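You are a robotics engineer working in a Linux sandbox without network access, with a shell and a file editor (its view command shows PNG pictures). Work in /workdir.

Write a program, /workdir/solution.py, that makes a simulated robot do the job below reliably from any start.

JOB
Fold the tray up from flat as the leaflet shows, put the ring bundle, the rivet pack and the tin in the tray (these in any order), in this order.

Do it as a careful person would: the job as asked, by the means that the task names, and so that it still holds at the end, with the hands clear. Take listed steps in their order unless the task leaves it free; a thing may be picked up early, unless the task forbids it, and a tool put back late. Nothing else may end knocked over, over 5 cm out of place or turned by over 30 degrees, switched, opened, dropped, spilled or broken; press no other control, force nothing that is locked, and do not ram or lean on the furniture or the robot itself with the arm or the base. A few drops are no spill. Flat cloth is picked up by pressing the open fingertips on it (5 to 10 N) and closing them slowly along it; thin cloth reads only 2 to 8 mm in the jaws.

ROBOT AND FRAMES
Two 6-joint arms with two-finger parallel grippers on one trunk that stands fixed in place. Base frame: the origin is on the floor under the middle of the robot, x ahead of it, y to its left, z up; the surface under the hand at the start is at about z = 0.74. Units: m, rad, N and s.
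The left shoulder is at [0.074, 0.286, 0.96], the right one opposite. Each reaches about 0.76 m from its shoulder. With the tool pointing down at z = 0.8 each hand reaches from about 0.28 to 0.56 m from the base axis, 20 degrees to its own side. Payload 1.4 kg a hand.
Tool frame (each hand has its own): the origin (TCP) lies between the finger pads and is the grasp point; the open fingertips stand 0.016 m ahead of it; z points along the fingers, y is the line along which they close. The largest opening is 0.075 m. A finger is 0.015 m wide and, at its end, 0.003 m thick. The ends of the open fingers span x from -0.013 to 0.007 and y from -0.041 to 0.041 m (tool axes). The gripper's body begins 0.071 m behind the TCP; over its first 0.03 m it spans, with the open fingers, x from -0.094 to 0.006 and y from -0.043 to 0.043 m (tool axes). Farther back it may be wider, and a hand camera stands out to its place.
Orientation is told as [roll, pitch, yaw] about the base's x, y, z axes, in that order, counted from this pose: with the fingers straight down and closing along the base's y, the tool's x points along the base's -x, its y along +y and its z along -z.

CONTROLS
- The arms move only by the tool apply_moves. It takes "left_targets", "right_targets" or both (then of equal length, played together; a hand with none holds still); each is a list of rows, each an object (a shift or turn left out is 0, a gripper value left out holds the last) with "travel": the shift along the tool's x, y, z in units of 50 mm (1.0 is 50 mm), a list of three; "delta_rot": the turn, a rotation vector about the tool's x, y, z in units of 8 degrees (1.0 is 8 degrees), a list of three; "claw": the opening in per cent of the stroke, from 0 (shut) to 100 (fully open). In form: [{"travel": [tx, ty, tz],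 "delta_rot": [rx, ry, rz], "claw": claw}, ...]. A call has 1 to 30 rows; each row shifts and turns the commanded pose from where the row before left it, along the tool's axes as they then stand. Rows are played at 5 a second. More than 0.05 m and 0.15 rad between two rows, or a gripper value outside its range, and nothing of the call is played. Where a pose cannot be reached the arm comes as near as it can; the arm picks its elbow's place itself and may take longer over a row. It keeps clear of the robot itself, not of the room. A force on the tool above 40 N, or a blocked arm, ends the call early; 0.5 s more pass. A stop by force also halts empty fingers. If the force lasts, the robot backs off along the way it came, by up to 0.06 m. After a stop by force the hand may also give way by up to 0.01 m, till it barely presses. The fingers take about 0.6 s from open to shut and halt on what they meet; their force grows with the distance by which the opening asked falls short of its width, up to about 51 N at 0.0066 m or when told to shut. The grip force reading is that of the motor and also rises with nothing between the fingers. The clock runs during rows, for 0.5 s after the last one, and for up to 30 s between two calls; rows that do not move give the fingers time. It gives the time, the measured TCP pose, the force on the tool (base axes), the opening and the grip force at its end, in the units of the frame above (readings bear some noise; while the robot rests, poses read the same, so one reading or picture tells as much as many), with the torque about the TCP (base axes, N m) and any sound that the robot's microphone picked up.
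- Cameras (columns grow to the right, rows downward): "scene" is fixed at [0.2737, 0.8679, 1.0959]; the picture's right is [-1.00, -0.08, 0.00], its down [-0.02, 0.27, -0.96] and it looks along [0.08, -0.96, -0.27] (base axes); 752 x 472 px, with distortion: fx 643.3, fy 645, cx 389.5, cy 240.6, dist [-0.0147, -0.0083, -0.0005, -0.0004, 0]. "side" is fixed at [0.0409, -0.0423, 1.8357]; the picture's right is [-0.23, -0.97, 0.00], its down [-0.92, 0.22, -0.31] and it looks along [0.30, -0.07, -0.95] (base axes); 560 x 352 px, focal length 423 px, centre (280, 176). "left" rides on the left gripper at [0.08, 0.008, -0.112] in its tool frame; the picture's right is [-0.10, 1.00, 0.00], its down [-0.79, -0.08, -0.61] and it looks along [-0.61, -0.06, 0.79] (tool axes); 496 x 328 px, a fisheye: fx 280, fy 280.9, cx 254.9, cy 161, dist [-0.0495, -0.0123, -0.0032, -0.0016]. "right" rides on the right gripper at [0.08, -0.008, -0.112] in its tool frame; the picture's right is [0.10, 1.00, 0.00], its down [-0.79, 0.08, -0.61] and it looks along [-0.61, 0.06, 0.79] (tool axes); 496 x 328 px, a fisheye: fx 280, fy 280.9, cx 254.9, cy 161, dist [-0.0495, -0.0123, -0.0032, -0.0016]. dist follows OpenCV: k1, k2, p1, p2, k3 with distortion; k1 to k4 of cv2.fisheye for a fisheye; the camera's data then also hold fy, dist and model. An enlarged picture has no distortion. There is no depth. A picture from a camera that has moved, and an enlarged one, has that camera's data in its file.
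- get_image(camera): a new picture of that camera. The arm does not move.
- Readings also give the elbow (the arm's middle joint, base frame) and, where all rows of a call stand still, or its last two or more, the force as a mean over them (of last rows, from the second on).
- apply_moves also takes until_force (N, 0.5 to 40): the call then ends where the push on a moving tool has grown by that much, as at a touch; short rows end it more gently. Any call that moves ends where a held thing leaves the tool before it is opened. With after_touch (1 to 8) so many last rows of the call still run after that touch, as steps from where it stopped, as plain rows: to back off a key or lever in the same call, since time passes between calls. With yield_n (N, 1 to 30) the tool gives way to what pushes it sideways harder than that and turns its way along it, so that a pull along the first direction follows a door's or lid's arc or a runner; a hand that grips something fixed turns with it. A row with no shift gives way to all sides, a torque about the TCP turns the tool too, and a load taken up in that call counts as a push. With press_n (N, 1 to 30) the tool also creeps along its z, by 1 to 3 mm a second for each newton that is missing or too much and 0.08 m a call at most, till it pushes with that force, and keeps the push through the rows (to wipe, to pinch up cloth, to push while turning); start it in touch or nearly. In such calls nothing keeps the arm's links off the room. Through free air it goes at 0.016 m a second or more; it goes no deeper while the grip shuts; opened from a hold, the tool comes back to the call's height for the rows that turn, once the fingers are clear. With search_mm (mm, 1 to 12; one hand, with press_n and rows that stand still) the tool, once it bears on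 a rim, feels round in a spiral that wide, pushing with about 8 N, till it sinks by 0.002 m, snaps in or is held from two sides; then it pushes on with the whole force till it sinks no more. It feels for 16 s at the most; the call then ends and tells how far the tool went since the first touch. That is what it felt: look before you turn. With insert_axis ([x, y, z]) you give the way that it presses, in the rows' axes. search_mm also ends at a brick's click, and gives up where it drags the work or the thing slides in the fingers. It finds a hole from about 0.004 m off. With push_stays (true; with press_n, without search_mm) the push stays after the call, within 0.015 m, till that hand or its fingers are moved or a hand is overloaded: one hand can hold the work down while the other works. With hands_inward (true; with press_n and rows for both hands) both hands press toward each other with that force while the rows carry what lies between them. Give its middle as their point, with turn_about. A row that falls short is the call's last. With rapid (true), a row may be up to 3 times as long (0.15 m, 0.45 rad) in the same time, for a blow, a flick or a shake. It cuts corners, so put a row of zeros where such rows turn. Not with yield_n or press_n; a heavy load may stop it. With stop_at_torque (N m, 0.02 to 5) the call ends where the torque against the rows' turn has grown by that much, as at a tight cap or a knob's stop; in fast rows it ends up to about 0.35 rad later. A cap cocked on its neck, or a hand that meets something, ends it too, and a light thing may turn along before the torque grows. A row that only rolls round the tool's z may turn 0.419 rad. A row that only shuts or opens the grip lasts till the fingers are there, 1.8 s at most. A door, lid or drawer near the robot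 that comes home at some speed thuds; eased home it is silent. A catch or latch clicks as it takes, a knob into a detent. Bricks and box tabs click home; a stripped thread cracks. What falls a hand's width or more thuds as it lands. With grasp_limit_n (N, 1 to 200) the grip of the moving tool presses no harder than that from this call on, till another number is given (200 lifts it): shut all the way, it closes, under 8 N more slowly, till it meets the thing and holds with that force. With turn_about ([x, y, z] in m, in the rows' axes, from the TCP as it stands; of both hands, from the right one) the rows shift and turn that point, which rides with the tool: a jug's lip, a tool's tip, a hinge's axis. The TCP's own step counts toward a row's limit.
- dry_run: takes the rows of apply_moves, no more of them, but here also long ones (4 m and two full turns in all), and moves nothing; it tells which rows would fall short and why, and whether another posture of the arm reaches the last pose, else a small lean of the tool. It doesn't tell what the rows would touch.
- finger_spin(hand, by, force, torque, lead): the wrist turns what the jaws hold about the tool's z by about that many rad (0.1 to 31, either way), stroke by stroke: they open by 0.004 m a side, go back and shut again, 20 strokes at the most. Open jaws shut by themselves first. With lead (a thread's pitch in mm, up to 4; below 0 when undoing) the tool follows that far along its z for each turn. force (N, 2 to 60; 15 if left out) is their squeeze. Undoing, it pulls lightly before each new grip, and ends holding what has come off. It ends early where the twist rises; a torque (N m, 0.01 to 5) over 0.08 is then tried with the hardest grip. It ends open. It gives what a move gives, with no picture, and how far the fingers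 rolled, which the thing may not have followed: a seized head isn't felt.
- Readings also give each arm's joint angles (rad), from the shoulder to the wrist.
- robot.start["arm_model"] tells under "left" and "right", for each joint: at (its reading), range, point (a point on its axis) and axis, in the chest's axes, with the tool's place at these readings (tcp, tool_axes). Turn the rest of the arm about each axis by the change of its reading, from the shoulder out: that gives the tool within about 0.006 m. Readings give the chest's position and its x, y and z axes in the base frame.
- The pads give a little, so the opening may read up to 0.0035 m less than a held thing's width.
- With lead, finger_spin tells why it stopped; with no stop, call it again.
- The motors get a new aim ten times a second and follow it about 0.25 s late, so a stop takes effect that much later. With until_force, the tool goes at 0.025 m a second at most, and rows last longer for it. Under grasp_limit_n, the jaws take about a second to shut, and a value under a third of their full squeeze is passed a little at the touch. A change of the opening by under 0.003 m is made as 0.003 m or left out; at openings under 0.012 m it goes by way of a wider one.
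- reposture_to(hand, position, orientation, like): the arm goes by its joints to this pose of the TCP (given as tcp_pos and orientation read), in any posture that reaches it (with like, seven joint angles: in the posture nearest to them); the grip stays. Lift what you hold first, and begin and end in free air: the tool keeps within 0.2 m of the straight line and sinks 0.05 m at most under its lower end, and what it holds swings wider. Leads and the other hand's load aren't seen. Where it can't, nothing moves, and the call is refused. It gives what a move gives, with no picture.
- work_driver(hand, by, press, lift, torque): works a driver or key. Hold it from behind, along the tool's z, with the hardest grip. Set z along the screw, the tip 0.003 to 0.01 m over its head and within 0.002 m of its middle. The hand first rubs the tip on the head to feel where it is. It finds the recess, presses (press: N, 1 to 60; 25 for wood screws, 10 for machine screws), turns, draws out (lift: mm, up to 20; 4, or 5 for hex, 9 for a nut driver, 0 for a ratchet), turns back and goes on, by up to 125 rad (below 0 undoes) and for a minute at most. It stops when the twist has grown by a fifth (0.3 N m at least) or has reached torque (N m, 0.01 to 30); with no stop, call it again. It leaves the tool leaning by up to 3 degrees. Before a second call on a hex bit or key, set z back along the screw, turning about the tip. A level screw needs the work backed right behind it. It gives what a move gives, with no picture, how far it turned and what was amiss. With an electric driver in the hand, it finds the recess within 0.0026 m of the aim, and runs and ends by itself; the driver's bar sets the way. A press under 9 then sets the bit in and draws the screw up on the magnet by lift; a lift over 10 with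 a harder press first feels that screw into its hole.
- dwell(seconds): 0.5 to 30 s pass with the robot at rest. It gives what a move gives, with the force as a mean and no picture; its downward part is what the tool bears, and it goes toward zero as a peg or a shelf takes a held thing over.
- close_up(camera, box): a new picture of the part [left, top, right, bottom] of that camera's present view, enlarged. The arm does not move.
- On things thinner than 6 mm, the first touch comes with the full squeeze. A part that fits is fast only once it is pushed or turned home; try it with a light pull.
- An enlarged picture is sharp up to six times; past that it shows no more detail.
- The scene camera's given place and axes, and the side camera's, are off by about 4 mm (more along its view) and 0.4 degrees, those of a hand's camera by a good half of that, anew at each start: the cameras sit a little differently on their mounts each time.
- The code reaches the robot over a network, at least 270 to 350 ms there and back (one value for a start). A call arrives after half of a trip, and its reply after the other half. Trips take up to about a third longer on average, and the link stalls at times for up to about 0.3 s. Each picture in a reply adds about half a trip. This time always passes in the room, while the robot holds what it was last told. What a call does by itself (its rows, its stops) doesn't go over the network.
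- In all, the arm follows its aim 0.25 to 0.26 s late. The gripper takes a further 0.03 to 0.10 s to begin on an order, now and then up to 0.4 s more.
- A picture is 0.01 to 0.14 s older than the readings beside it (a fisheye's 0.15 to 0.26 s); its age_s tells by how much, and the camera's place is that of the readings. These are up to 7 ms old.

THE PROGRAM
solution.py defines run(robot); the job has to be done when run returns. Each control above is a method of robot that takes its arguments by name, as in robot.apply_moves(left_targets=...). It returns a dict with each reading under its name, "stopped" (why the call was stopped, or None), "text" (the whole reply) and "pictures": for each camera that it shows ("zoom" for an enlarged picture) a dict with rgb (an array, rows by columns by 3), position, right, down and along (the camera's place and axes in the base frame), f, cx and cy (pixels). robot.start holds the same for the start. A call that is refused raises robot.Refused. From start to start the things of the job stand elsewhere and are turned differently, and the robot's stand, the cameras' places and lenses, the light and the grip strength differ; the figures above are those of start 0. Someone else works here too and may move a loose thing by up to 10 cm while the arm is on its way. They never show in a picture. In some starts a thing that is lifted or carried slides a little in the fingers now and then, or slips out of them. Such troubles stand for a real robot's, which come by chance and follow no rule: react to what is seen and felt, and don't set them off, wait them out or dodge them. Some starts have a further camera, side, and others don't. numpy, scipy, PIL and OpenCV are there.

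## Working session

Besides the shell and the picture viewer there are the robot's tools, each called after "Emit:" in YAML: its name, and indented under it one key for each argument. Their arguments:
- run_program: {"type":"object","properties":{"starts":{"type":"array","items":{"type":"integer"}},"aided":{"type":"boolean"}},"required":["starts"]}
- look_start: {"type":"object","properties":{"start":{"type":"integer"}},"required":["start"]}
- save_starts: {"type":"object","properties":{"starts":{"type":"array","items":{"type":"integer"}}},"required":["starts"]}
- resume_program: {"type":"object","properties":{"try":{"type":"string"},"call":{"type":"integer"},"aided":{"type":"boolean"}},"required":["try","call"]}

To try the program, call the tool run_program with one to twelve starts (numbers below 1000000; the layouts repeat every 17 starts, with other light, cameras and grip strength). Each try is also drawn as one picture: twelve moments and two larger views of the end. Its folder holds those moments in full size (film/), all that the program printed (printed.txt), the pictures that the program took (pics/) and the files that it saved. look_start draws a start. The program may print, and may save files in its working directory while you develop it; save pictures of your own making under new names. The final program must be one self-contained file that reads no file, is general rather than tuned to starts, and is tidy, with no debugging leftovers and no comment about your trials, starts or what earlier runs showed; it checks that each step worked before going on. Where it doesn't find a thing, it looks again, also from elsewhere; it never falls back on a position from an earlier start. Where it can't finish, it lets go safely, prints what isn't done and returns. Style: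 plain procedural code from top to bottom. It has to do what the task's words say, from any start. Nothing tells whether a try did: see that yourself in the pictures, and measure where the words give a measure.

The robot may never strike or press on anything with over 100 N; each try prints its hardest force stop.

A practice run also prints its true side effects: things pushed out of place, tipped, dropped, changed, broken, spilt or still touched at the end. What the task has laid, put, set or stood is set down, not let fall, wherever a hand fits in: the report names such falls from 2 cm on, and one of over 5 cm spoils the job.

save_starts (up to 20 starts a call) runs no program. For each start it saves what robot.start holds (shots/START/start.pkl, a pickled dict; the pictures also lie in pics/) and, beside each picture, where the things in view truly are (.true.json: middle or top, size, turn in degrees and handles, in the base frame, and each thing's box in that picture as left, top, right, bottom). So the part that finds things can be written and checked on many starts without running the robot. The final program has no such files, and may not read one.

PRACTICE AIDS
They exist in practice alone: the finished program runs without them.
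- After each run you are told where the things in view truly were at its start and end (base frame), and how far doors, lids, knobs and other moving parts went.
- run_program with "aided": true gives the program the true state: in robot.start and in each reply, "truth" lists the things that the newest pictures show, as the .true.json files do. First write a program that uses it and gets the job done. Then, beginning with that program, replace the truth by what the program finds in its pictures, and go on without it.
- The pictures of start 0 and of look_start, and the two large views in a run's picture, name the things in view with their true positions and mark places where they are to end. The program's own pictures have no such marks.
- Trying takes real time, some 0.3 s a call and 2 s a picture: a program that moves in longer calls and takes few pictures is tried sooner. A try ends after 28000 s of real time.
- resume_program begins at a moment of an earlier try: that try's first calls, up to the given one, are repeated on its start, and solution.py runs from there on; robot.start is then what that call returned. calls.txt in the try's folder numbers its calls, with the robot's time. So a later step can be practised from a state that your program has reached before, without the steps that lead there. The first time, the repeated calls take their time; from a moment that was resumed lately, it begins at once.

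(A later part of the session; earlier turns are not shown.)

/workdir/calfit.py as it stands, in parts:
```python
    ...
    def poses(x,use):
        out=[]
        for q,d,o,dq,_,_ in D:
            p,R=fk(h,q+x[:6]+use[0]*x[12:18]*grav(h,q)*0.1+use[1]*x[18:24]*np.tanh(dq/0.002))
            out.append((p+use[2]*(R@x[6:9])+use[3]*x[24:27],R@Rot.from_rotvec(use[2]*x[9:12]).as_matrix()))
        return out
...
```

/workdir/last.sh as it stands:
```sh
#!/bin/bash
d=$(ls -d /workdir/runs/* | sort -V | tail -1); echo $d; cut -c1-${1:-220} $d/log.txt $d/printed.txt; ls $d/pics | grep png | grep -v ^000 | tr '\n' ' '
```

```bash
cd /workdir
cat > core.py <<'E'
import numpy as np, cv2, pickle
from scipy.spatial.transform import Rotation as Rot
np.set_printoptions(precision=4, suppress=True, linewidth=200)
DOWN = np.diag([-1.0, 1.0, -1.0])
X, Y, Z = np.eye(3)
TIP = np.array([0, 0, 0.016])
TABLE = 0.74
HANDS = ('left', 'right')
SIDE = {'left': 1, 'right': -1}
OTHER = {'left': 'right', 'right': 'left'}
LOW = np.array([-2.583, -1.536, 0.35, -1.536, 0.035, -2.059])
HIGH = np.array([3.019, 2.059, 3.054, 1.536, 3.107, 2.059])
STIFF = np.array([80.0, 80, 80, 11, 11, 10])
S = {}
OFF = {'right': np.radians([1.1, -1.9, 2.0, -3.1, 1.3, -4.8]), 'left': np.radians([1.0, 0.5, -0.4, -0.3, 2.8, -0.3])}
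ZB = {'right': -0.003, 'left': 0.003}
_log = None
def log(*a):
    global _log
    if _log is None: _log = open('log.txt', 'w')
    print(*a, file=_log, flush=True)
def rot(axis, deg):
    return Rot.from_rotvec(np.asarray(axis, float) * np.radians(deg)).as_matrix()
def read(hand):
    r = S['last']
    return np.array(r[hand + '_tcp_pos']), Rot.from_euler('xyz', r[hand + '_orientation']).as_matrix() @ DOWN
def width(hand): return S['last'][hand + '_grip_width']
def squeeze(hand): return S['last'][hand + '_grasp_force']
def init(robot):
    S.update(robot=robot, last=robot.start)
    S['cmd'] = {h: read(h) for h in HANDS}
def ik(hand, pose):
    p, R = pose
    s = -SIDE[hand]
    w = p + R @ [-0.044, 0, -0.166] - [0.06, -0.3 * s, 0.96]
    az = np.arctan2(w[1], w[0])
    e = np.array([np.cos(az), np.sin(az), 0]); n = np.array([-e[1], e[0], 0])
    a = R[:, 2]
    side = np.arcsin(np.clip(a @ n, -1, 1))
    pitch = np.arctan2(a @ e, a[2]) % (2 * np.pi)
    r = w @ e - 0.02 - 0.074 * np.sin(pitch); z = w[2] - 0.074 * np.cos(pitch)
    c = (r * r + z * z - 0.264 ** 2 - 0.2522 ** 2) / (2 * 0.264 * 0.2522)
    bend = np.arccos(np.clip(c, -1, 1))
    q2 = np.arctan2(r, z) - np.arctan2(0.2522 * np.sin(bend), 0.264 + 0.2522 * np.cos(bend))
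    q3 = bend + 0.24
    x0 = np.cos(pitch) * e - np.sin(pitch) * Z
    q6 = np.arctan2(np.cross(x0, R[:, 0]) @ a, x0 @ R[:, 0])
    return np.array([az * s, q2, q3, pitch - q2 - q3, np.pi / 2 - side * s, q6 * s])
def fk(hand, q):
    s = -SIDE[hand]
    az = q[0] * s; pitch = q[1] + q[2] + q[3]; side = (np.pi / 2 - q[4]) * s
    e = np.array([np.cos(az), np.sin(az), 0]); n = np.array([-e[1], e[0], 0])
    arm = lambda t: np.sin(t) * e + np.cos(t) * Z
    w = np.array([0.06, -0.3 * s, 0.96]) + 0.02 * e + 0.264 * arm(q[1]) + 0.2522 * arm(q[1] + q[2] - 0.24) + 0.074 * arm(pitch)
    a = np.cos(side) * arm(pitch) + np.sin(side) * n
    x0 = arm(pitch + np.pi / 2)
    x = np.cos(q[5] * s) * x0 + np.sin(q[5] * s) * np.cross(a, x0)
    R = np.column_stack([x, np.cross(a, x), a])
    return w - R @ [-0.044, 0, -0.166], R
def margin(hand, pose):
    q = ik(hand, pose)
    return min((q - LOW).min(), (HIGH - q).min())
def aim(hand, tip, R, at=TIP, press=0.0):
    """command that puts the tool point `at` on `tip` (tray frame), pressing down"""
    c, B = S['tray']
    R = B @ R
    pose = (c + B @ np.asarray(tip, float) - R @ at - ZB[hand] * Z, R)
    q = ik(hand, pose) - OFF[hand]
    if min((q - LOW).min(), (HIGH - q).min()) < 0.03: log('!!! reach', hand, np.round(q, 2), np.round(tip, 3))
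    if press:
        p0, R0 = fk(hand, q); tau = np.zeros(6)
        for i in range(6):
            p, Q = fk(hand, q + 1e-5 * np.eye(6)[i])
            tau[i] = -(p + Q @ at - p0 - R0 @ at)[2] * press / 1e-5
        q = q + tau / STIFF
    return fk(hand, q)
def where(hand, at=TIP):
    p, R = fk(hand, ik(hand, read(hand)) + OFF[hand]); c, B = S['tray']
    return (p + R @ at + ZB[hand] * Z - c) @ B
def between(a, b, t):
    w = Rot.from_matrix(a[1].T @ b[1]).as_rotvec()
    return a[0] + (b[0] - a[0]) * t, a[1] @ Rot.from_rotvec(w * t).as_matrix()
def move(goals, claw=None, step=0.03, still=0, **kw):
    """goals: hand -> list of poses (equal lengths)"""
    at = {h: S['cmd'][h] for h in goals}; rows = {h: [] for h in goals}; poses = {h: [] for h in goals}
    for k in range(max(len(g) for g in goals.values())):
        to = {h: g[min(k, len(g) - 1)] if len(g) else at[h] for h, g in goals.items()}
        n = max(max(np.linalg.norm(to[h][0] - at[h][0]) / step, Rot.from_matrix(at[h][1].T @ to[h][1]).magnitude() / min(0.12, step * 6)) for h in goals)
        n = max(int(np.ceil(n - 1e-6)), 1)
        for h in goals: poses[h] += [between(at[h], to[h], (i + 1) / n) for i in range(n)]
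        at = to
    for h in goals:
        poses[h] += [at[h]] * still
        a = S['cmd'][h]
        for b in poses[h]:
            row = {'travel': (a[1].T @ (b[0] - a[0]) / 0.05).tolist(), 'delta_rot': (Rot.from_matrix(a[1].T @ b[1]).as_rotvec() / np.radians(8)).tolist()}
            if claw and h in claw: row['claw'] = float(np.clip(claw[h] / 0.075 * 100, 0, 100))
            rows[h].append(row); a = b
    for i in range(0, len(rows[h]), 30):
        S['last'] = S['robot'].apply_moves(**{h + '_targets': r[i:i + 30] for h, r in rows.items()}, **kw)
        S['calls'] = S.get('calls', 0) + 1
        if S['last']['stopped']:
            log('   STOP', S['last']['stopped'][:100])
            for h in (HANDS if 'blocked' in S['last']['stopped'] else goals): S['cmd'][h] = read(h)
            return False
    S['cmd'].update(at)
    return True
def go(hand, poses, claw=None, **kw):
    return move({hand: poses}, None if claw is None else {hand: claw}, **kw)
def angles():
    out = {}
    for t in S['last'].get('truth', []):
        if 'now' in t: out[''.join(w[0] for w in t['name'].split()[1:])] = t['now']
    return out
def show(tag, hand, at=TIP):
    r = S['last']; f = lambda v, k=1, d=0: ' '.join('%.*f' % (d, x * k) for x in v)
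    an = ' '.join('%s=%.0f' % kv for kv in sorted(angles().items()) if abs(kv[1]) > 2 and (not S.get('watch') or kv[0] in S['watch']))
    log(f"{tag:8s} {hand[0]} [{f(where(hand, at), 1000)}] F[{f(r.get(hand + '_mean force', r[hand + '_force']))}] w{width(hand) * 1000:.0f} g{squeeze(hand):.0f}", an)
def locate():
    T = {t['name']: t for t in S['last']['truth']}
    if 'tray' not in T:
        log('   (no tray in truth)'); return
    c = np.array(T['tray']['centre']); c[2] = TABLE
    S['tray'] = (c, rot(Z, T['tray']['yaw'] % 180 - 90))
    return np.round(c[:2], 3), T['tray']['yaw'] % 180 - 90
def project(p, X):
    c = (np.asarray(X) - p['position']) @ np.column_stack([p['right'], p['down'], p['along']])
    return np.array([c[0] / c[2] * p['f'] + p['cx'], c[1] / c[2] * p['f'] + p['cy']])
def peek(x, size=0.3, cam='scene'):
    if cam not in S: S[cam] = S['robot'].start.get('pictures', {}).get(cam) or S['robot'].get_image(camera=cam)['pictures'][cam]
    p = S[cam]; x = S['tray'][0] + S['tray'][1] @ x; c = project(p, x); r = size / 2 * p['f'] / np.linalg.norm(x - p['position'])
    H, W = p['rgb'].shape[:2]
    S['robot'].close_up(camera=cam, box=[int(max(c[0] - r, 0)), int(max(c[1] - r * 0.63, 0)), int(min(c[0] + r, W)), int(min(c[1] + r * 0.63, H))])
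E
cat > steps.py <<'E'
CREASE, EDGE = 0.066, 0.1185
def across(hand, lean=0, tilt=0):
    """jaws across the long walls; lean toward the hand's own end, tilt toward -x"""
    s = SIDE[hand]
    return rot(Y, -tilt) @ rot(X, -s * lean) @ rot(Z, -90 * s) @ DOWN
def finger(hand, toward, w):
    """tip of the finger on the side `toward` (+-1 in x) of a hand held `across`"""
    return np.array([0.002, toward * SIDE[hand] * (w / 2 + 0.0015), 0.016])
def park(hand):
    s = SIDE[hand]
    return aim(hand, [0.0, s * 0.24, 0.13], rot(X, -s * 15) @ rot(Z, -45 * s) @ DOWN)
def raise_wall(n, first='left'):
    second = OTHER[first]
    lean = {first: 5, second: 22}
    R = lambda h, t: across(h, lean[h], n * t)
    A = lambda h, w=None: finger(h, -n, width(h) if w is None else w)
    M = finger(first, 0, 0)
    y = {h: SIDE[h] * 0.08 for h in HANDS}
    mid = {h: np.array([n * (EDGE + 0.005 - 0.0375), y[h], 0.001]) for h in HANDS}
    move({h: [aim(h, mid[h] + [0, SIDE[h] * 0.03, 0.085], R(h, -2), M), aim(h, mid[h] + 0.012 * Z, R(h, -2), M)] for h in HANDS}, {h: 0.075 for h in HANDS}, still=2)
    move({h: [aim(h, mid[h], R(h, -2), M), aim(h, mid[h], R(h, -2), M, 18) if h == first else aim(h, mid[h] - n * 0.039 * X + 0.001 * Z, R(h, -1.5), A(h, 0.075), 16)] for h in HANDS}, step=0.008, still=1)
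    for h in HANDS: show('down', h, A(h))
    go(first, [], 0, grasp_limit_n=5, still=7); show('bite', first, A(first))
    a = where(first, A(first)); a[2] = 0.002
    go(first, [aim(first, a, R(first, t), A(first), 16) for t in (0, 2.5)]); show('lift', first, A(first))
    go(second, [], 0, grasp_limit_n=5, still=7); show('bite', second, A(second))
    a[0] = n * 0.05
    go(first, [aim(first, a, R(first, 0), A(first, 0.075), 6)], 0.075, still=1); show('open', first, A(first))
    b = where(second, A(second)); b[2] = 0.002
    for T in ((3, 8), (14, 20), (26,)):
        go(second, [aim(second, b, R(second, t), A(second), 16) for t in T], step=0.006, still=1); show('tilt', second, A(second))
    a[0] = n * 0.058
    go(first, [aim(first, a, R(first, 0), A(first, 0.05), 5)], 0, grasp_limit_n=5, still=5); show('bite', first, A(first))
    go(second, [aim(second, b + 0.003 * Z, R(second, 26), A(second, 0.075))], 0.075, step=0.01, still=1); show('open', second, A(second))
    go(second, [aim(second, b + 0.08 * Z, R(second, 0), A(second, 0.075)), park(second)])
    a[0] = n * (CREASE - 0.003)
    for w in (0.025, 0.013):
        go(first, [aim(first, a, R(first, 0), A(first, w), 5)], w, grasp_limit_n=15, still=2); show('close', first, A(first))
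    go(first, [aim(first, a, R(first, 0), A(first, 0.005), 5)], 0.005, still=2); show('close', first, A(first))
    go(first, [aim(first, a, R(first, t), A(first, 0.005), 5) for t in (12, 24, 36)], step=0.015, still=2); show('over', first, A(first))
    go(first, [aim(first, a, R(first, t), A(first, 0.005), 5) for t in (24, 12, 0)], step=0.02)
    go(first, [aim(first, a + [-n * 0.003, 0, 0.008], R(first, 0), A(first, 0.03))], 0.03, still=1); show('rest', first, A(first))
    go(first, [aim(first, a + [0, 0, 0.085], R(first, 0), A(first, 0.03)), park(first)]); show('up', first, A(first))
def drag(hand, grip, goal, press=8):
    R = rot(Z, 0) @ DOWN
    go(hand, [aim(hand, grip + 0.06 * Z, R), aim(hand, grip + 0.012 * Z, R)], 0.075, still=1)
    go(hand, [aim(hand, grip, R), aim(hand, grip, R, TIP, press)], step=0.008, still=1); show('press', hand)
    start = S['tray']; poses = []
    for t in np.linspace(0.1, 1, 10):
        S['tray'] = between(start, goal, t); poses.append(aim(hand, grip, R, TIP, press))
    go(hand, poses, step=0.01, still=3); show('dragged', hand)
    log(locate()); show('rel', hand)
    p = where(hand); S['tray'] = S['tray']
    go(hand, [aim(hand, p + 0.01 * Z, goal[1] @ S['tray'][1].T @ R), aim(hand, p + 0.08 * Z, R)]); log(locate())
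E
cat > exp.py <<'E'
def run(robot):
    init(robot); log(locate())
    move({h: [park(h)] for h in HANDS})
    drag('right', np.array([0, -0.03, 0.002]), (np.array([0.36, 0.03, TABLE]), rot(Z, 20)), 6)
    drag('right', np.array([0, -0.03, 0.002]), (np.array([0.335, 0.0, TABLE]), rot(Z, 0)), 12)
    go('right', [park('right')])
    for n in (-1, 1):
        log(locate()); raise_wall(n)
    log(locate(), S['calls'])
E
cat > mk.sh <<'E'
#!/bin/bash
cd /workdir; cat core.py steps.py exp.py > solution.py; python3 -m py_compile solution.py
E
chmod +x mk.sh; ./mk.sh
```

```text
(no output)
```

Emit:
run_program:
  starts: [0]
  aided: true

```text
start 0: the program ran to its end; ended at 134 s after 49 calls; force stops 0; side effects: none; picture: runs/022_start0/film.png
truly, at the start (base frame, m): tray middle [0.313, -0.029, 0.741], turned 92.0 degrees; ring bundle middle [0.479, 0.303, 0.761], turned 171.0 degrees; tray inside top [0.309, -0.029, 0.742], turned 92.0 degrees; rivet pack middle [0.542, -0.419, 0.756], turned 128.0 degrees; tin middle [0.258, -0.441, 0.756], turned -117.0 degrees; tray right outer wall middle [0.308, 0.098, 0.741], turned to 0.0 degrees (shut 90.0, open 0.0); tray right back ear middle [0.218, 0.096, 0.741], turned to 0.0 degrees (shut 90.0, open 0.0); tray back wall middle [0.221, -0.032, 0.741], turned to 0.0 degrees (shut 90.0, open 0.0); tray right wall top middle [0.307, 0.126, 0.741], turned to 0.0 degrees (shut 90.0, open 0.0); tray right inner wall middle [0.306, 0.154, 0.741], turned to 0.0 degrees (shut 90.0, open 0.0); tray right front ear middle [0.399, 0.102, 0.741], turned to 0.0 degrees (shut 90.0, open 0.0); tray front wall middle [0.405, -0.026, 0.741], turned to 0.0 degrees (shut 90.0, open 0.0); tray left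 wall top middle [0.318, -0.184, 0.741], turned to 0.0 degrees (shut 90.0, open 0.0); tray left outer wall middle [0.317, -0.156, 0.741], turned to 0.0 degrees (shut 90.0, open 0.0); tray left inner wall middle [0.319, -0.212, 0.741], turned to 0.0 degrees (shut 90.0, open 0.0); tray left back ear middle [0.226, -0.16, 0.741], turned to 0.0 degrees (shut 90.0, open 0.0)
truly, at the end (base frame, m): tray middle [0.346, -0.006, 0.741], turned 93.0 degrees; ring bundle middle [0.479, 0.303, 0.761], turned 171.0 degrees; tray inside top [0.342, -0.006, 0.742], turned 93.0 degrees; rivet pack middle [0.542, -0.419, 0.756], turned 128.0 degrees; tin middle [0.258, -0.441, 0.756], turned -117.0 degrees; tray left inner wall middle [0.356, -0.189, 0.741], turned to -0.0 degrees (shut 90.0, open 0.0); tray right inner wall middle [0.336, 0.177, 0.741], turned to -0.0 degrees (shut 90.0, open 0.0); tray left wall top middle [0.355, -0.161, 0.741], turned to -0.0 degrees (shut 90.0, open 0.0); tray right wall top middle [0.337, 0.149, 0.741], turned to -0.0 degrees (shut 90.0, open 0.0); tray left outer wall middle [0.353, -0.133, 0.741], turned to 0.0 degrees (shut 90.0, open 0.0); tray right outer wall middle [0.339, 0.121, 0.741], turned to 0.0 degrees (shut 90.0, open 0.0); tray left back ear middle [0.263, -0.139, 0.741], turned to 0.0 degrees (shut 90.0, open 0.0); tray right back ear middle [0.249, 0.116, 0.741], turned to 0.0 degrees (shut 90.0, open 0.0); tray left front ear middle [0.444, -0.129, 0.741], turned to 0.1 degrees (shut 90.0, open 0.0); tray right front ear middle [0.429, 0.126, 0.741], turned to 0.0 degrees (shut 90.0, open 0.0); tray back wall middle [0.254, -0.011, 0.741], turned to 0.0 degrees (shut 90.0, open 0.0)
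truly, parts that move: tray right outer wall turns from 90 (shut) to 0 (open) degrees: 0 at the start, 0 to 0 on the way, 0 at the end; tray right back ear turns from 90 (shut) to 0 (open) degrees: 0 at the start, 0 to 0.1 on the way, 0 at the end; tray back wall turns from 90 (shut) to 0 (open) degrees: 0 at the start, 0 to 0.9 on the way, 0 at the end; tray right wall top turns from 90 (shut) to 0 (open) degrees: 0 at the start, 0 to 0 on the way, -0 at the end; tray right inner wall turns from 90 (shut) to 0 (open) degrees: 0 at the start, 0 to 0 on the way, -0 at the end; tray right front ear turns from 90 (shut) to 0 (open) degrees: 0 at the start, 0 to 0.1 on the way, 0 at the end; tray front wall turns from 90 (shut) to 0 (open) degrees: 0 at the start, 0 to 0 on the way, 0 at the end; tray left wall top turns from 90 (shut) to 0 (open) degrees: 0 at the start, 0 to 0 on the way, -0 at the end
```

```bash
cd /workdir; ./last.sh 200
```

```text
/workdir/runs/022_start0
(array([ 0.313, -0.029]), 2.0)
press    r [1 -28 4] F[2 0 5] w75 g0 
dragged  r [-20 -39 7] F[-5 -6 8] w75 g0 
(array([0.335, 0.004]), 3.0)
rel      r [18 -18 7] F[-5 -6 8] w75 g0 
(array([0.335, 0.005]), 3.0)
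press    r [2 -29 4] F[-1 -2 12] w75 g0 
dragged  r [2 -25 3] F[2 1 12] w75 g0 
(array([0.335, 0.005]), 3.0)
rel      r [1 -30 3] F[2 1 12] w75 g0 
(array([0.335, 0.005]), 3.0)
(array([0.335, 0.005]), 3.0)
down     l [-50 85 3] F[0 3 20] w75 g0 
down     r [-47 -85 2] F[2 -2 12] w75 g0 
bite     l [-57 85 3] F[-1 2 20] w62 g3 
lift     l [-59 87 3] F[-6 2 17] w59 g7 
bite     r [-49 -85 2] F[1 -3 11] w70 g4 
open     l [-57 86 4] F[-2 -0 11] w74 g0 
tilt     r [-54 -85 2] F[-3 -2 10] w50 g0 
tilt     r [-60 -83 3] F[-1 -2 9] w3 g0 
tilt     r [-57 -84 3] F[-4 0 12] w0 g38 
bite     l [-60 86 4] F[-2 -1 8] w56 g3 
open     r [-48 -78 13] F[0 0 -0] w75 g0 
close    l [-67 83 4] F[-3 0 7] w25 g0 
close    l [-68 83 4] F[-3 0 8] w15 g0 
close    l [-69 83 4] F[-2 0 6] w5 g0 
over     l [-71 83 5] F[-5 0 7] w4 g0 
rest     l [-61 86 9] F[0 -0 -0] w30 g0 
up       l [11 254 127] F[-2 1 -2] w30 g0 
(array([0.327, 0.004]), 3.0)
   STOP stopped in row 6 (left hand): the arm was blocked (arm near the other arm); the commanded pose is no
down     l [48 83 2] F[-3 0 18] w75 g0 
down     r [49 -80 4] F[-2 1 16] w74 g0 
bite     l [50 83 2] F[-1 -0 17] w72 g4 
lift     l [52 84 2] F[-0 -2 10] w52 g1 
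bite     r [70 -79 3] F[-2 1 16] w41 g4 
open     l [50 85 3] F[-3 3 6] w74 g0 
tilt     r [79 -80 3] F[-7 -1 15] w0 g4 
tilt     r [75 -80 2] F[-0 -0 16] w0 g4 
tilt     r [74 -80 2] F[0 0 15] w0 g4 
bite     l [57 85 3] F[-0 1 4] w48 g0 
open     r [75 -78 8] F[-5 -3 3] w75 g0 
close    l [73 82 3] F[3 -0 4] w25 g0 
close    l [74 82 3] F[5 -1 3] w12 g0 
close    l [74 81 3] F[3 -1 3] w5 g0 
over     l [66 81 4] F[1 -0 5] w4 g0 
rest     l [60 83 13] F[-0 -0 0] w30 g0 
up       l [-11 231 132] F[4 0 1] w30 g0 
(array([ 0.346, -0.006]), 3.0) 49
```

```bash
cd /workdir
python3 - <<'E'
s=open('steps.py').read()
a=s.index("    move({h: [aim(h, mid[h] + [0, SIDE"); b=s.index("    a[0] = n * 0.05\n")
s=s[:a]+'''    move({h: [aim(h, mid[h] + [0, SIDE[h] * 0.06, 0.085], R(h, -2), M)] for h in HANDS}, {h: 0.075 for h in HANDS})
    move({h: [aim(h, mid[h] + 0.012 * Z, R(h, -2), M)] for h in HANDS}, step=0.015, still=1)
    go(first, [aim(first, mid[first], R(first, -2), M), aim(first, mid[first] - n * 0.018 * X, R(first, -2), finger(first, -n, 0.033), 18)], step=0.008, still=1); show('down', first, A(first))
    go(first, [], 0, grasp_limit_n=8, still=5); show('bite', first, A(first)); log(locate())
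    b = np.array([n * (EDGE + 0.005 - 0.0765), y[second], 0.002])
    go(second, [aim(second, b + 0.008 * Z, R(second, -1), A(second)), aim(second, b, R(second, -1), A(second)), aim(second, b, R(second, -1), A(second), 18)], step=0.008); show('down', second, A(second))
    a = where(first, A(first)); a[2] = 0.002
    go(first, [aim(first, a, R(first, t), A(first), 18) for t in (0, 2.5)]); show('lift', first, A(first))
    go(second, [], 0, grasp_limit_n=8, still=5); show('bite', second, A(second))
'''+s[b:]
s=s.replace("A(second), 16) for t in T","A(second), 18) for t in T")
s+='''
def drag2(grips, goal, press=8):
    R = {h: rot(Z, -30 * SIDE[h]) @ DOWN for h in grips}; B0 = S['tray'][1]
    move({h: [aim(h, g + 0.06 * Z, R[h]), aim(h, g + 0.012 * Z, R[h])] for h, g in grips.items()}, {h: 0.015 for h in grips}, still=1)
    move({h: [aim(h, g, R[h]), aim(h, g, R[h], TIP, press)] for h, g in grips.items()}, step=0.008, still=1)
    for h in grips: show('press', h)
    start = S['tray']; poses = {h: [] for h in grips}
    for t in np.linspace(0.1, 1, 10):
        S['tray'] = between(start, goal, t)
        for h, g in grips.items(): poses[h].append(aim(h, g, R[h], TIP, press))
    move(poses, step=0.01, still=3)
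    for h in grips: show('dragged', h)
    log(locate())
    for h in grips: show('rel', h)
    p = {h: where(h) for h in grips}
    move({h: [aim(h, p[h] + 0.01 * Z, R[h]), aim(h, p[h] + 0.06 * Z, R[h])] for h in grips}); log(locate())
'''
open('steps.py','w').write(s)
E
cat > exp.py <<'E'
def run(robot):
    init(robot); log(locate())
    move({h: [park(h)] for h in HANDS})
    drag('right', np.array([0, -0.03, 0.002]), (np.array([0.37, 0.0, TABLE]), rot(Z, 2)), 5)
    drag2({h: np.array([0, SIDE[h] * 0.13, 0.002]) for h in HANDS}, (np.array([0.36, 0.0, TABLE]), rot(Z, 25)), 5)
    drag2({h: np.array([0, SIDE[h] * 0.085, 0.002]) for h in HANDS}, (np.array([0.335, 0.0, TABLE]), rot(Z, 0)), 5)
    drag2({h: np.array([0, SIDE[h] * 0.13, 0.002]) for h in HANDS}, (np.array([0.335, 0.0, TABLE]), rot(Z, 0)), 5)
    move({h: [park(h)] for h in HANDS})
    for n in (-1, 1):
        log(locate()); raise_wall(n)
    log(locate(), S['calls'])
E
./mk.sh
```

```text
(no output)
```

Emit:
run_program:
  starts: [0]
  aided: true

```text
start 0: the program ran to its end; ended at 154 s after 60 calls; force stops 0; side effects: none; picture: runs/023_start0/film.png
truly, at the start (base frame, m): tray middle [0.313, -0.029, 0.741], turned 92.0 degrees; ring bundle middle [0.479, 0.303, 0.761], turned 171.0 degrees; tray inside top [0.309, -0.029, 0.742], turned 92.0 degrees; rivet pack middle [0.542, -0.419, 0.756], turned 128.0 degrees; tin middle [0.258, -0.441, 0.756], turned -117.0 degrees; tray right outer wall middle [0.308, 0.098, 0.741], turned to 0.0 degrees (shut 90.0, open 0.0); tray right back ear middle [0.218, 0.096, 0.741], turned to 0.0 degrees (shut 90.0, open 0.0); tray back wall middle [0.221, -0.032, 0.741], turned to 0.0 degrees (shut 90.0, open 0.0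); tray right wall top middle [0.307, 0.126, 0.741], turned to 0.0 degrees (shut 90.0, open 0.0); tray right inner wall middle [0.306, 0.154, 0.741], turned to 0.0 degrees (shut 90.0, open 0.0); tray right front ear middle [0.399, 0.102, 0.741], turned to 0.0 degrees (shut 90.0, open 0.0); tray front wall middle [0.405, -0.026, 0.741], turned to 0.0 degrees (shut 90.0, open 0.0); tray left wall top middle [0.318, -0.184, 0.741], turned to 0.0 degrees (shut 90.0, open 0.0); tray left outer wall middle [0.317, -0.156, 0.741], turned to 0.0 degrees (shut 90.0, open 0.0); tray left inner wall middle [0.319, -0.212, 0.741], turned to 0.0 degrees (shut 90.0, open 0.0); tray left back ear middle [0.226, -0.16, 0.741], turned to 0.0 degrees (shut 90.0, open 0.0)
truly, at the end (base frame, m): tray middle [0.351, 0.003, 0.741], turned 103.0 degrees; ring bundle middle [0.479, 0.303, 0.761], turned 171.0 degrees; tray inside top [0.348, 0.002, 0.742], turned 103.0 degrees; rivet pack middle [0.542, -0.419, 0.756], turned 128.0 degrees; tin middle [0.258, -0.441, 0.756], turned -117.0 degrees; tray right inner wall middle [0.31, 0.181, 0.741], turned to -0.0 degrees (shut 90.0, open 0.0); tray left inner wall middle [0.393, -0.176, 0.741], turned to 0.0 degrees (shut 90.0, open 0.0); tray right wall top middle [0.316, 0.154, 0.741], turned to 0.1 degrees (shut 90.0, open 0.0); tray left wall top middle [0.386, -0.149, 0.741], turned to 0.1 degrees (shut 90.0, open 0.0); tray right outer wall middle [0.323, 0.126, 0.741], turned to 0.1 degrees (shut 90.0, open 0.0); tray left outer wall middle [0.38, -0.121, 0.741], turned to 0.1 degrees (shut 90.0, open 0.0); tray right front ear middle [0.411, 0.147, 0.745], turned to 0.0 degrees (shut 90.0, open 0.0); tray left front ear middle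 [0.468, -0.102, 0.745], turned to 0.0 degrees (shut 90.0, open 0.0); tray left back ear middle [0.292, -0.142, 0.741], turned to -0.0 degrees (shut 90.0, open 0.0); tray right back ear middle [0.234, 0.107, 0.741], turned to 0.0 degrees (shut 90.0, open 0.0); tray front wall middle [0.441, 0.023, 0.746], turned to 10.2 degrees (shut 90.0, open 0.0)
truly, parts that move: tray right outer wall turns from 90 (shut) to 0 (open) degrees: 0 at the start, 0 to 0.2 on the way, 0.1 at the end; tray right back ear turns from 90 (shut) to 0 (open) degrees: 0 at the start, 0 to 0.1 on the way, 0 at the end; tray back wall turns from 90 (shut) to 0 (open) degrees: 0 at the start, 0 to 0 on the way, -0 at the end; tray right wall top turns from 90 (shut) to 0 (open) degrees: 0 at the start, 0 to 0.1 on the way, 0.1 at the end; tray right inner wall turns from 90 (shut) to 0 (open) degrees: 0 at the start, 0 to 0 on the way, -0 at the end; tray right front ear turns from 90 (shut) to 0 (open) degrees: 0 at the start, 0 to 0 on the way, 0 at the end; tray front wall turns from 90 (shut) to 0 (open) degrees: 0 at the start, 0 to 31.3 on the way, 10.2 at the end; tray left wall top turns from 90 (shut) to 0 (open) degrees: 0 at the start, 0 to 0.1 on the way, 0.1 at the end
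```

```bash
cd /workdir; ./last.sh 200
```

```text
/workdir/runs/023_start0
(array([ 0.313, -0.029]), 2.0)
press    r [1 -29 4] F[-1 -1 5] w75 g0 
dragged  r [-17 -34 5] F[-6 -4 7] w75 g0 
(array([ 0.345, -0.01 ]), 2.0)
rel      r [9 -25 5] F[-6 -4 7] w75 g0 
(array([ 0.345, -0.01 ]), 2.0)
press    l [1 130 3] F[-5 3 7] w15 g0 
press    r [2 -128 2] F[1 1 5] w14 g0 
dragged  l [18 120 3] F[3 1 6] w15 g0 
dragged  r [-15 -131 3] F[-6 -3 6] w14 g0 
(array([ 0.359, -0.008]), 14.0)
rel      l [-2 129 3] F[3 1 6] w15 g0 
rel      r [13 -124 3] F[-6 -3 6] w14 g0 
(array([ 0.359, -0.008]), 14.0)
press    l [2 87 3] F[3 -3 4] w15 g0 
press    r [2 -86 3] F[2 1 7] w14 g0 
dragged  l [4 78 3] F[0 -2 6] w15 g0 
dragged  r [45 -91 4] F[2 -3 6] w14 g0 
(array([ 0.359, -0.008]), 14.0)
rel      l [1 88 3] F[0 -2 6] w15 g0 
rel      r [-0 -86 4] F[2 -3 6] w14 g0 
(array([ 0.359, -0.008]), 14.0)
press    l [-2 124 3] F[-3 0 8] w15 g0 
press    r [38 -132 3] F[0 0 5] w14 g0 
dragged  l [-8 120 3] F[-2 -1 6] w15 g0 
dragged  r [56 -130 3] F[4 0 4] w14 g0 
(array([ 0.345, -0.004]), 7.0)
rel      l [-3 126 3] F[-2 -1 6] w15 g0 
rel      r [30 -130 3] F[4 0 4] w14 g0 
(array([ 0.345, -0.004]), 7.0)
(array([ 0.345, -0.004]), 7.0)
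down     l [-47 69 3] F[3 -2 18] w74 g0 
bite     l [-53 69 3] F[-0 1 19] w64 g6 
(array([ 0.345, -0.003]), 9.0)
down     r [-21 -95 1] F[-1 2 16] w75 g0 
lift     l [-53 69 3] F[2 -1 17] w45 g0 
bite     r [-49 -99 0] F[0 2 16] w28 g6 
open     l [-64 64 4] F[-1 -3 8] w74 g0 
tilt     r [-46 -100 2] F[-4 4 13] w0 g25 
tilt     r [-44 -98 2] F[-5 3 14] w0 g25 
tilt     r [-43 -98 2] F[-8 2 13] w0 g25 
bite     l [-62 62 4] F[-3 -0 7] w49 g0 
open     r [-23 -105 5] F[1 2 1] w75 g0 
close    l [-66 58 4] F[-4 2 7] w25 g0 
close    l [-67 57 4] F[-4 2 8] w12 g0 
close    l [-67 57 4] F[-3 0 7] w5 g0 
over     l [-67 58 4] F[-5 1 6] w5 g0 
rest     l [-58 62 6] F[0 1 -1] w30 g0 
up       l [-6 248 126] F[3 -1 -1] w30 g0 
(array([0.371, 0.006]), 12.0)
   STOP stopped in row 7 (left hand): the arm was blocked (arm near the other arm); the commanded pose is no
down     l [48 80 2] F[0 0 18] w74 g0 
bite     l [51 80 2] F[-1 0 17] w68 g5 
(array([0.372, 0.007]), 12.0)
down     r [49 -81 4] F[-1 -1 19] w75 g1 
lift     l [50 79 2] F[4 -1 16] w68 g5 fw=5
bite     r [51 -81 4] F[-1 0 18] w69 g8 fw=6
open     l [53 79 3] F[-4 2 6] w75 g0 fw=6
tilt     r [52 -81 4] F[1 -0 17] w66 g7 fw=17
tilt     r [53 -81 3] F[0 1 18] w62 g5 fw=31
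tilt     r [61 -84 3] F[1 -0 12] w38 g0 fw=14
bite     l [68 77 4] F[1 -0 4] w46 g10 fw=11
open     r [54 -81 8] F[-0 -0 -1] w74 g0 fw=12
close    l [78 75 9] F[3 -0 5] w27 g9 fw=15
close    l [73 75 9] F[3 0 6] w27 g9 fw=15
close    l [71 75 9] F[4 0 5] w27 g9 fw=15
over     l [64 77 4] F[1 0 4] w5 g0 fw=9
rest     l [61 77 15] F[5 -4 -1] w30 g0 fw=10
up       l [-12 229 134] F[4 -0 -0] w30 g0 fw=10
(array([0.351, 0.003]), 13.0) 60
```

```bash
cd /workdir
python3 - <<'E'
s=open('core.py').read()
s=s.replace("def aim(hand, tip, R, at=TIP, press=0.0):","def aim(hand, tip, R, at=TIP, press=0.0, push=(0, 0, 0)):")
s=s.replace("tau[i] = -(p + Q @ at - p0 - R0 @ at)[2] * press / 1e-5","tau[i] = (p + Q @ at - p0 - R0 @ at) @ (B @ push - press * Z) / 1e-5")
open('core.py','w').write(s)
s=open('steps.py').read()
a=s.index("def raise_wall"); b=s.index("def drag(")
s=s[:a]+'''def raise_wall(n, first='left'):
    second = OTHER[first]
    lean = {first: 10, second: 28}
    R = lambda h, t: across(h, lean[h], n * t)
    A = lambda h, w=None: finger(h, -n, width(h) if w is None else w)
    B = lambda h, w: finger(h, n, w - 0.003)
    M = np.array([0.002, 0, 0.016])
    y = {h: SIDE[h] * 0.082 for h in HANDS}
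    mid = {h: np.array([n * (EDGE + 0.005 - 0.0375), y[h], 0.001]) for h in HANDS}
    move({h: [aim(h, mid[h] + [0, SIDE[h] * 0.06, 0.085], R(h, -2), M)] for h in HANDS}, {h: 0.075 for h in HANDS})
    move({h: [aim(h, mid[h] + 0.012 * Z, R(h, -2), M)] for h in HANDS}, step=0.015, still=1)
    go(first, [aim(first, mid[first], R(first, -2), M), aim(first, mid[first] - n * 0.018 * X, R(first, -2), finger(first, -n, 0.033), 18)], step=0.008, still=1); show('down', first, A(first))
    go(first, [], 0, grasp_limit_n=9, still=5); show('bite', first, A(first))
    b = np.array([n * (EDGE + 0.005 - 0.0765), y[second], 0.002])
    go(second, [aim(second, b + 0.008 * Z, R(second, -1), A(second)), aim(second, b, R(second, -1), A(second)), aim(second, b, R(second, -1), A(second), 20)], step=0.008); show('down', second, A(second))
    a = where(first, A(first)); floor = a[2]; a[2] = 0.002
    go(first, [aim(first, a, R(first, t), A(first), 18) for t in (0, 2.5)]); show('lift', first, A(first))
    go(second, [], 0, grasp_limit_n=9, still=4); show('bite', second, A(second))
    b = where(second, A(second)); b[2] = 0.002
    e = lambda deg, h=0.016: np.array([n * (CREASE + 0.0525 * np.cos(np.radians(deg))), y[first], floor + max(0.0525 * np.sin(np.radians(deg)) - h, 0)])
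    go(first, [aim(first, e(0) + n * 0.005 * X + 0.002 * Z, R(first, 0), B(first, 0.075))], 0.075, step=0.015); show('open', first, A(first))
    go(second, [aim(second, b, R(second, t), A(second), 20) for t in (2, 5, 8, 11)]); show('tilt', second, A(second))
    go(first, [aim(first, e(20), R(first, 0), B(first, 0.036))], 0.036, grasp_limit_n=40, step=0.008, still=1); show('wedge', first, A(first))
    go(second, [aim(second, b + 0.003 * Z, R(second, 11), A(second, 0.075))], 0.075, step=0.015); show('open', second, A(second))
    for deg, w in ((22, 0.028), (28, 0.021), (35, 0.015), (42, 0.009), (50, 0.005)):
        go(first, [aim(first, e(deg) if deg < 40 else np.r_[n * (CREASE + 2 * w), e(38)[1:]], R(first, 0), B(first, w))], w, step=0.008); show('close', first, A(first))
    go(second, [aim(second, b + 0.08 * Z, R(second, 0), A(second, 0.075)), park(second)]); log(locate())
    a = np.array([n * (CREASE - 0.003), y[first], floor])
    go(first, [aim(first, a, R(first, 0), A(first, 0.009)), aim(first, a, R(first, 0), A(first, 0.009), 4)], 0.009, step=0.008); show('sink', first, A(first))
    go(first, [aim(first, a, R(first, t), A(first, 0.005), 4) for t in (12, 24, 36)], 0.005, step=0.015, still=2); show('over', first, A(first))
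    go(first, [aim(first, a, R(first, t), A(first, 0.005), 4) for t in (24, 12, 0)], step=0.02)
    go(first, [aim(first, a + [-n * 0.003, 0, 0.008], R(first, 0), A(first, 0.03))], 0.03, still=1); show('rest', first, A(first))
    go(first, [aim(first, a + [0, 0, 0.085], R(first, 0), A(first, 0.03)), park(first)]); show('up', first, A(first))
'''+s[b:]
open('steps.py','w').write(s)
E
cat > exp.py <<'E'
def rows_to(h, b):
    a = S['cmd'][h]
    return [{'travel': (a[1].T @ (b[0] - a[0]) / 0.05).tolist(), 'delta_rot': (Rot.from_matrix(a[1].T @ b[1]).as_rotvec() / np.radians(8)).tolist()}]
def run(robot):
    init(robot); log(locate())
    move({h: [park(h)] for h in HANDS})
    for l1, l2, yy in ((5, 22, 0.08), (10, 28, 0.082), (10, 28, 0.06), (10, 28, 0.04), (0, 0, 0.08)):
        r = robot.dry_run(**{h + '_targets': rows_to(h, aim(h, [0.085, SIDE[h] * yy, 0.012], across(h, l))) for h, l in (('left', l1), ('right', l2))})
        log(l1, l2, yy, r['text'][:330].replace('\n', ' | '))
    log(list(r))
    for n in (-1, 1):
        log(locate()); raise_wall(n)
    log(locate(), S['calls'])
E
./mk.sh
```

```text
(no output)
```

Emit:
run_program:
  starts: [0]
  aided: true

```text
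start 0: the program ran to its end; ended at 108 s after 50 calls; force stops 0; side effects: none; picture: runs/024_start0/film.png
truly, at the start (base frame, m): tray middle [0.313, -0.029, 0.741], turned 92.0 degrees; ring bundle middle [0.479, 0.303, 0.761], turned 171.0 degrees; tray inside top [0.309, -0.029, 0.742], turned 92.0 degrees; rivet pack middle [0.542, -0.419, 0.756], turned 128.0 degrees; tin middle [0.258, -0.441, 0.756], turned -117.0 degrees; tray right outer wall middle [0.308, 0.098, 0.741], turned to 0.0 degrees (shut 90.0, open 0.0); tray right back ear middle [0.218, 0.096, 0.741], turned to 0.0 degrees (shut 90.0, open 0.0); tray back wall middle [0.221, -0.032, 0.741], turned to 0.0 degrees (shut 90.0, open 0.0); tray right wall top middle [0.307, 0.126, 0.741], turned to 0.0 degrees (shut 90.0, open 0.0); tray right inner wall middle [0.306, 0.154, 0.741], turned to 0.0 degrees (shut 90.0, open 0.0); tray right front ear middle [0.399, 0.102, 0.741], turned to 0.0 degrees (shut 90.0, open 0.0); tray front wall middle [0.405, -0.026, 0.741], turned to 0.0 degrees (shut 90.0, open 0.0); tray left wall top middle [0.318, -0.184, 0.741], turned to 0.0 degrees (shut 90.0, open 0.0); tray left outer wall middle [0.317, -0.156, 0.741], turned to 0.0 degrees (shut 90.0, open 0.0); tray left inner wall middle [0.319, -0.212, 0.741], turned to 0.0 degrees (shut 90.0, open 0.0); tray left back ear middle [0.226, -0.16, 0.741], turned to 0.0 degrees (shut 90.0, open 0.0)
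truly, at the end (base frame, m): tray middle [0.313, -0.029, 0.741], turned 92.0 degrees; ring bundle middle [0.479, 0.303, 0.761], turned 171.0 degrees; tray inside top [0.309, -0.029, 0.742], turned 92.0 degrees; rivet pack middle [0.542, -0.419, 0.756], turned 128.0 degrees; tin middle [0.258, -0.441, 0.756], turned -117.0 degrees; tray left inner wall middle [0.319, -0.212, 0.741], turned to 0.0 degrees (shut 90.0, open 0.0); tray right inner wall middle [0.306, 0.154, 0.741], turned to 0.0 degrees (shut 90.0, open 0.0); tray left wall top middle [0.318, -0.184, 0.741], turned to 0.0 degrees (shut 90.0, open 0.0); tray right wall top middle [0.307, 0.126, 0.741], turned to 0.0 degrees (shut 90.0, open 0.0); tray left outer wall middle [0.317, -0.156, 0.741], turned to 0.0 degrees (shut 90.0, open 0.0); tray left front ear middle [0.407, -0.153, 0.741], turned to 0.0 degrees (shut 90.0, open 0.0); tray right outer wall middle [0.308, 0.098, 0.741], turned to 0.0 degrees (shut 90.0, open 0.0); tray left back ear middle [0.226, -0.16, 0.741], turned to 0.0 degrees (shut 90.0, open 0.0); tray right front ear middle [0.399, 0.102, 0.741], turned to 0.0 degrees (shut 90.0, open 0.0); tray right back ear middle [0.218, 0.096, 0.741], turned to 0.0 degrees (shut 90.0, open 0.0); tray front wall middle [0.405, -0.026, 0.741], turned to 0.0 degrees (shut 90.0, open 0.0)
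truly, parts that move: tray right outer wall turns from 90 (shut) to 0 (open) degrees: 0 at the start, 0 to 0 on the way, 0 at the end; tray right back ear turns from 90 (shut) to 0 (open) degrees: 0 at the start, 0 to 0 on the way, 0 at the end; tray back wall turns from 90 (shut) to 0 (open) degrees: 0 at the start, 0 to 0 on the way, 0 at the end; tray right wall top turns from 90 (shut) to 0 (open) degrees: 0 at the start, 0 to 0 on the way, 0 at the end; tray right inner wall turns from 90 (shut) to 0 (open) degrees: 0 at the start, 0 to 0 on the way, 0 at the end; tray right front ear turns from 90 (shut) to 0 (open) degrees: 0 at the start, 0 to 0 on the way, 0 at the end; tray front wall turns from 90 (shut) to 0 (open) degrees: 0 at the start, 0 to 0 on the way, 0 at the end; tray left wall top turns from 90 (shut) to 0 (open) degrees: 0 at the start, 0 to 0 on the way, 0 at the end
```

```bash
cd /workdir; ./last.sh 400
```

```text
/workdir/runs/024_start0
(array([ 0.313, -0.029]), 2.0)
5 22 0.08 every row is in reach
10 28 0.082 every row is in reach
10 28 0.06 every row is in reach
10 28 0.04 every row is in reach
0 0 0.08 left hand would fall short: row 1 (row 1: the arm would meet the other arm; short by 0.025 m and 0.105 rad; another posture of the arm reaches the last pose) | right hand would fall short: row 1 (row 1: the arm would meet the other arm; short by 0.025 m and 0.105 rad; another posture of the arm reaches the last pose)
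['stopped', 'text', 'left hand would fall short', 'right hand would fall short', 'truth', 'pictures']
(array([ 0.313, -0.029]), 2.0)
down     l [-49 137 82] F[-0 1 1] w75 g0 
bite     l [-86 136 81] F[-0 -0 -0] w0 g39 
down     r [-53 -139 61] F[0 -0 1] w75 g0 
lift     l [-77 182 85] F[-0 -2 -2] w0 g39 
bite     r [-93 -139 60] F[-0 -0 -0] w0 g0 
open     l [-34 117 192] F[-0 4 -2] w75 g0 
tilt     r [-49 -173 69] F[-3 1 -1] w0 g0 
wedge    l [-64 116 188] F[4 -2 2] w37 g0 
open     r [-51 -155 91] F[-1 -2 0] w74 g0 
close    l [-71 116 189] F[1 1 -0] w29 g0 
close    l [-77 117 193] F[0 0 -1] w21 g0 
close    l [-81 119 199] F[2 -0 -3] w14 g0 
close    l [-61 118 203] F[-3 2 -1] w9 g0 
close    l [-57 118 203] F[-2 0 -0] w5 g0 
(array([ 0.313, -0.029]), 2.0)
sink     l [-52 121 183] F[2 -4 2] w9 g0 
over     l [-43 116 179] F[-5 2 -1] w4 g0 
rest     l [-47 118 194] F[1 -1 0] w30 g0 
up       l [18 292 223] F[-5 0 -3] w30 g0 
(array([ 0.313, -0.029]), 2.0)
down     l [51 125 79] F[6 -2 -1] w75 g0 
bite     l [89 126 77] F[0 -0 -0] w0 g0 
down     r [79 -119 77] F[5 -0 -1] w74 g0 
lift     l [76 172 76] F[6 -2 -3] w0 g0 
bite     r [115 -118 80] F[0 -0 -0] w0 g17 
open     l [59 117 197] F[6 -2 2] w75 g0 
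tilt     r [96 -155 60] F[3 0 -0] w0 g18 
wedge    l [89 116 200] F[-7 2 -3] w36 g0 
open     r [153 -130 128] F[-3 -0 -0] w74 g0 
close    l [96 116 202] F[-1 1 -1] w28 g0 
close    l [101 117 207] F[-2 1 -1] w21 g0 
close    l [102 118 211] F[-0 1 -2] w15 g0 
close    l [85 119 211] F[2 -1 -0] w10 g0 
close    l [80 119 211] F[2 -1 0] w5 g0 
(array([ 0.313, -0.029]), 2.0)
sink     l [72 119 188] F[-0 0 0] w9 g0 
over     l [65 125 177] F[2 -2 1] w5 g0 
rest     l [73 116 204] F[-1 -1 0] w30 g0 
up       l [-5 270 231] F[4 1 2] w30 g0 
(array([ 0.313, -0.029]), 2.0) 45
```

```bash
cd /workdir; python3 - <<'E'
s=open('core.py').read()
s=s.replace("""        S['last'] = S['robot'].apply_moves(""","""        if S.get('dry'):
            t = S['robot'].dry_run(**{h + '_targets': r[i:i + 30] for h, r in rows.items()})['text']
            if not t.startswith('every row'): log('   DRY', t[:400].replace('\\n', ' | '))
        S['last'] = S['robot'].apply_moves(""")
s=s.replace("""        S['calls'] =""","""        extra = [l for l in S['last']['text'].split('\\n') if not l.startswith(('left_', 'right_', 'clock', 'chest', 'stopped', 'truth'))]
        if extra: log('   TEXT', ' | '.join(extra)[:300])
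        S['calls'] =""")
open('core.py','w').write(s)
E
cat > exp.py <<'E'
def run(robot):
    init(robot); log(locate()); S['dry']=1
    move({h: [park(h)] for h in HANDS})
    for h in HANDS: show('park',h)
    n=-1; lean={'left':10,'right':28}
    R = lambda h, t: across(h, lean[h], n * t); M = np.array([0.002, 0, 0.016])
    mid = {h: np.array([n * (EDGE + 0.005 - 0.0375), SIDE[h] * 0.082, 0.001]) for h in HANDS}
    move({h: [aim(h, mid[h] + [0, SIDE[h] * 0.06, 0.085], R(h, -2), M)] for h in HANDS}, {h: 0.075 for h in HANDS})
    for h in HANDS: show('1',h); log(S['last'][h+'_joint angles'])
    move({h: [aim(h, mid[h] + 0.012 * Z, R(h, -2), M)] for h in HANDS}, step=0.015, still=1)
    for h in HANDS: show('2',h); log(S['last'][h+'_joint angles'])
    robot.get_image(camera='side'); robot.get_image(camera='scene')
E
./mk.sh
```

```text
(no output)
```

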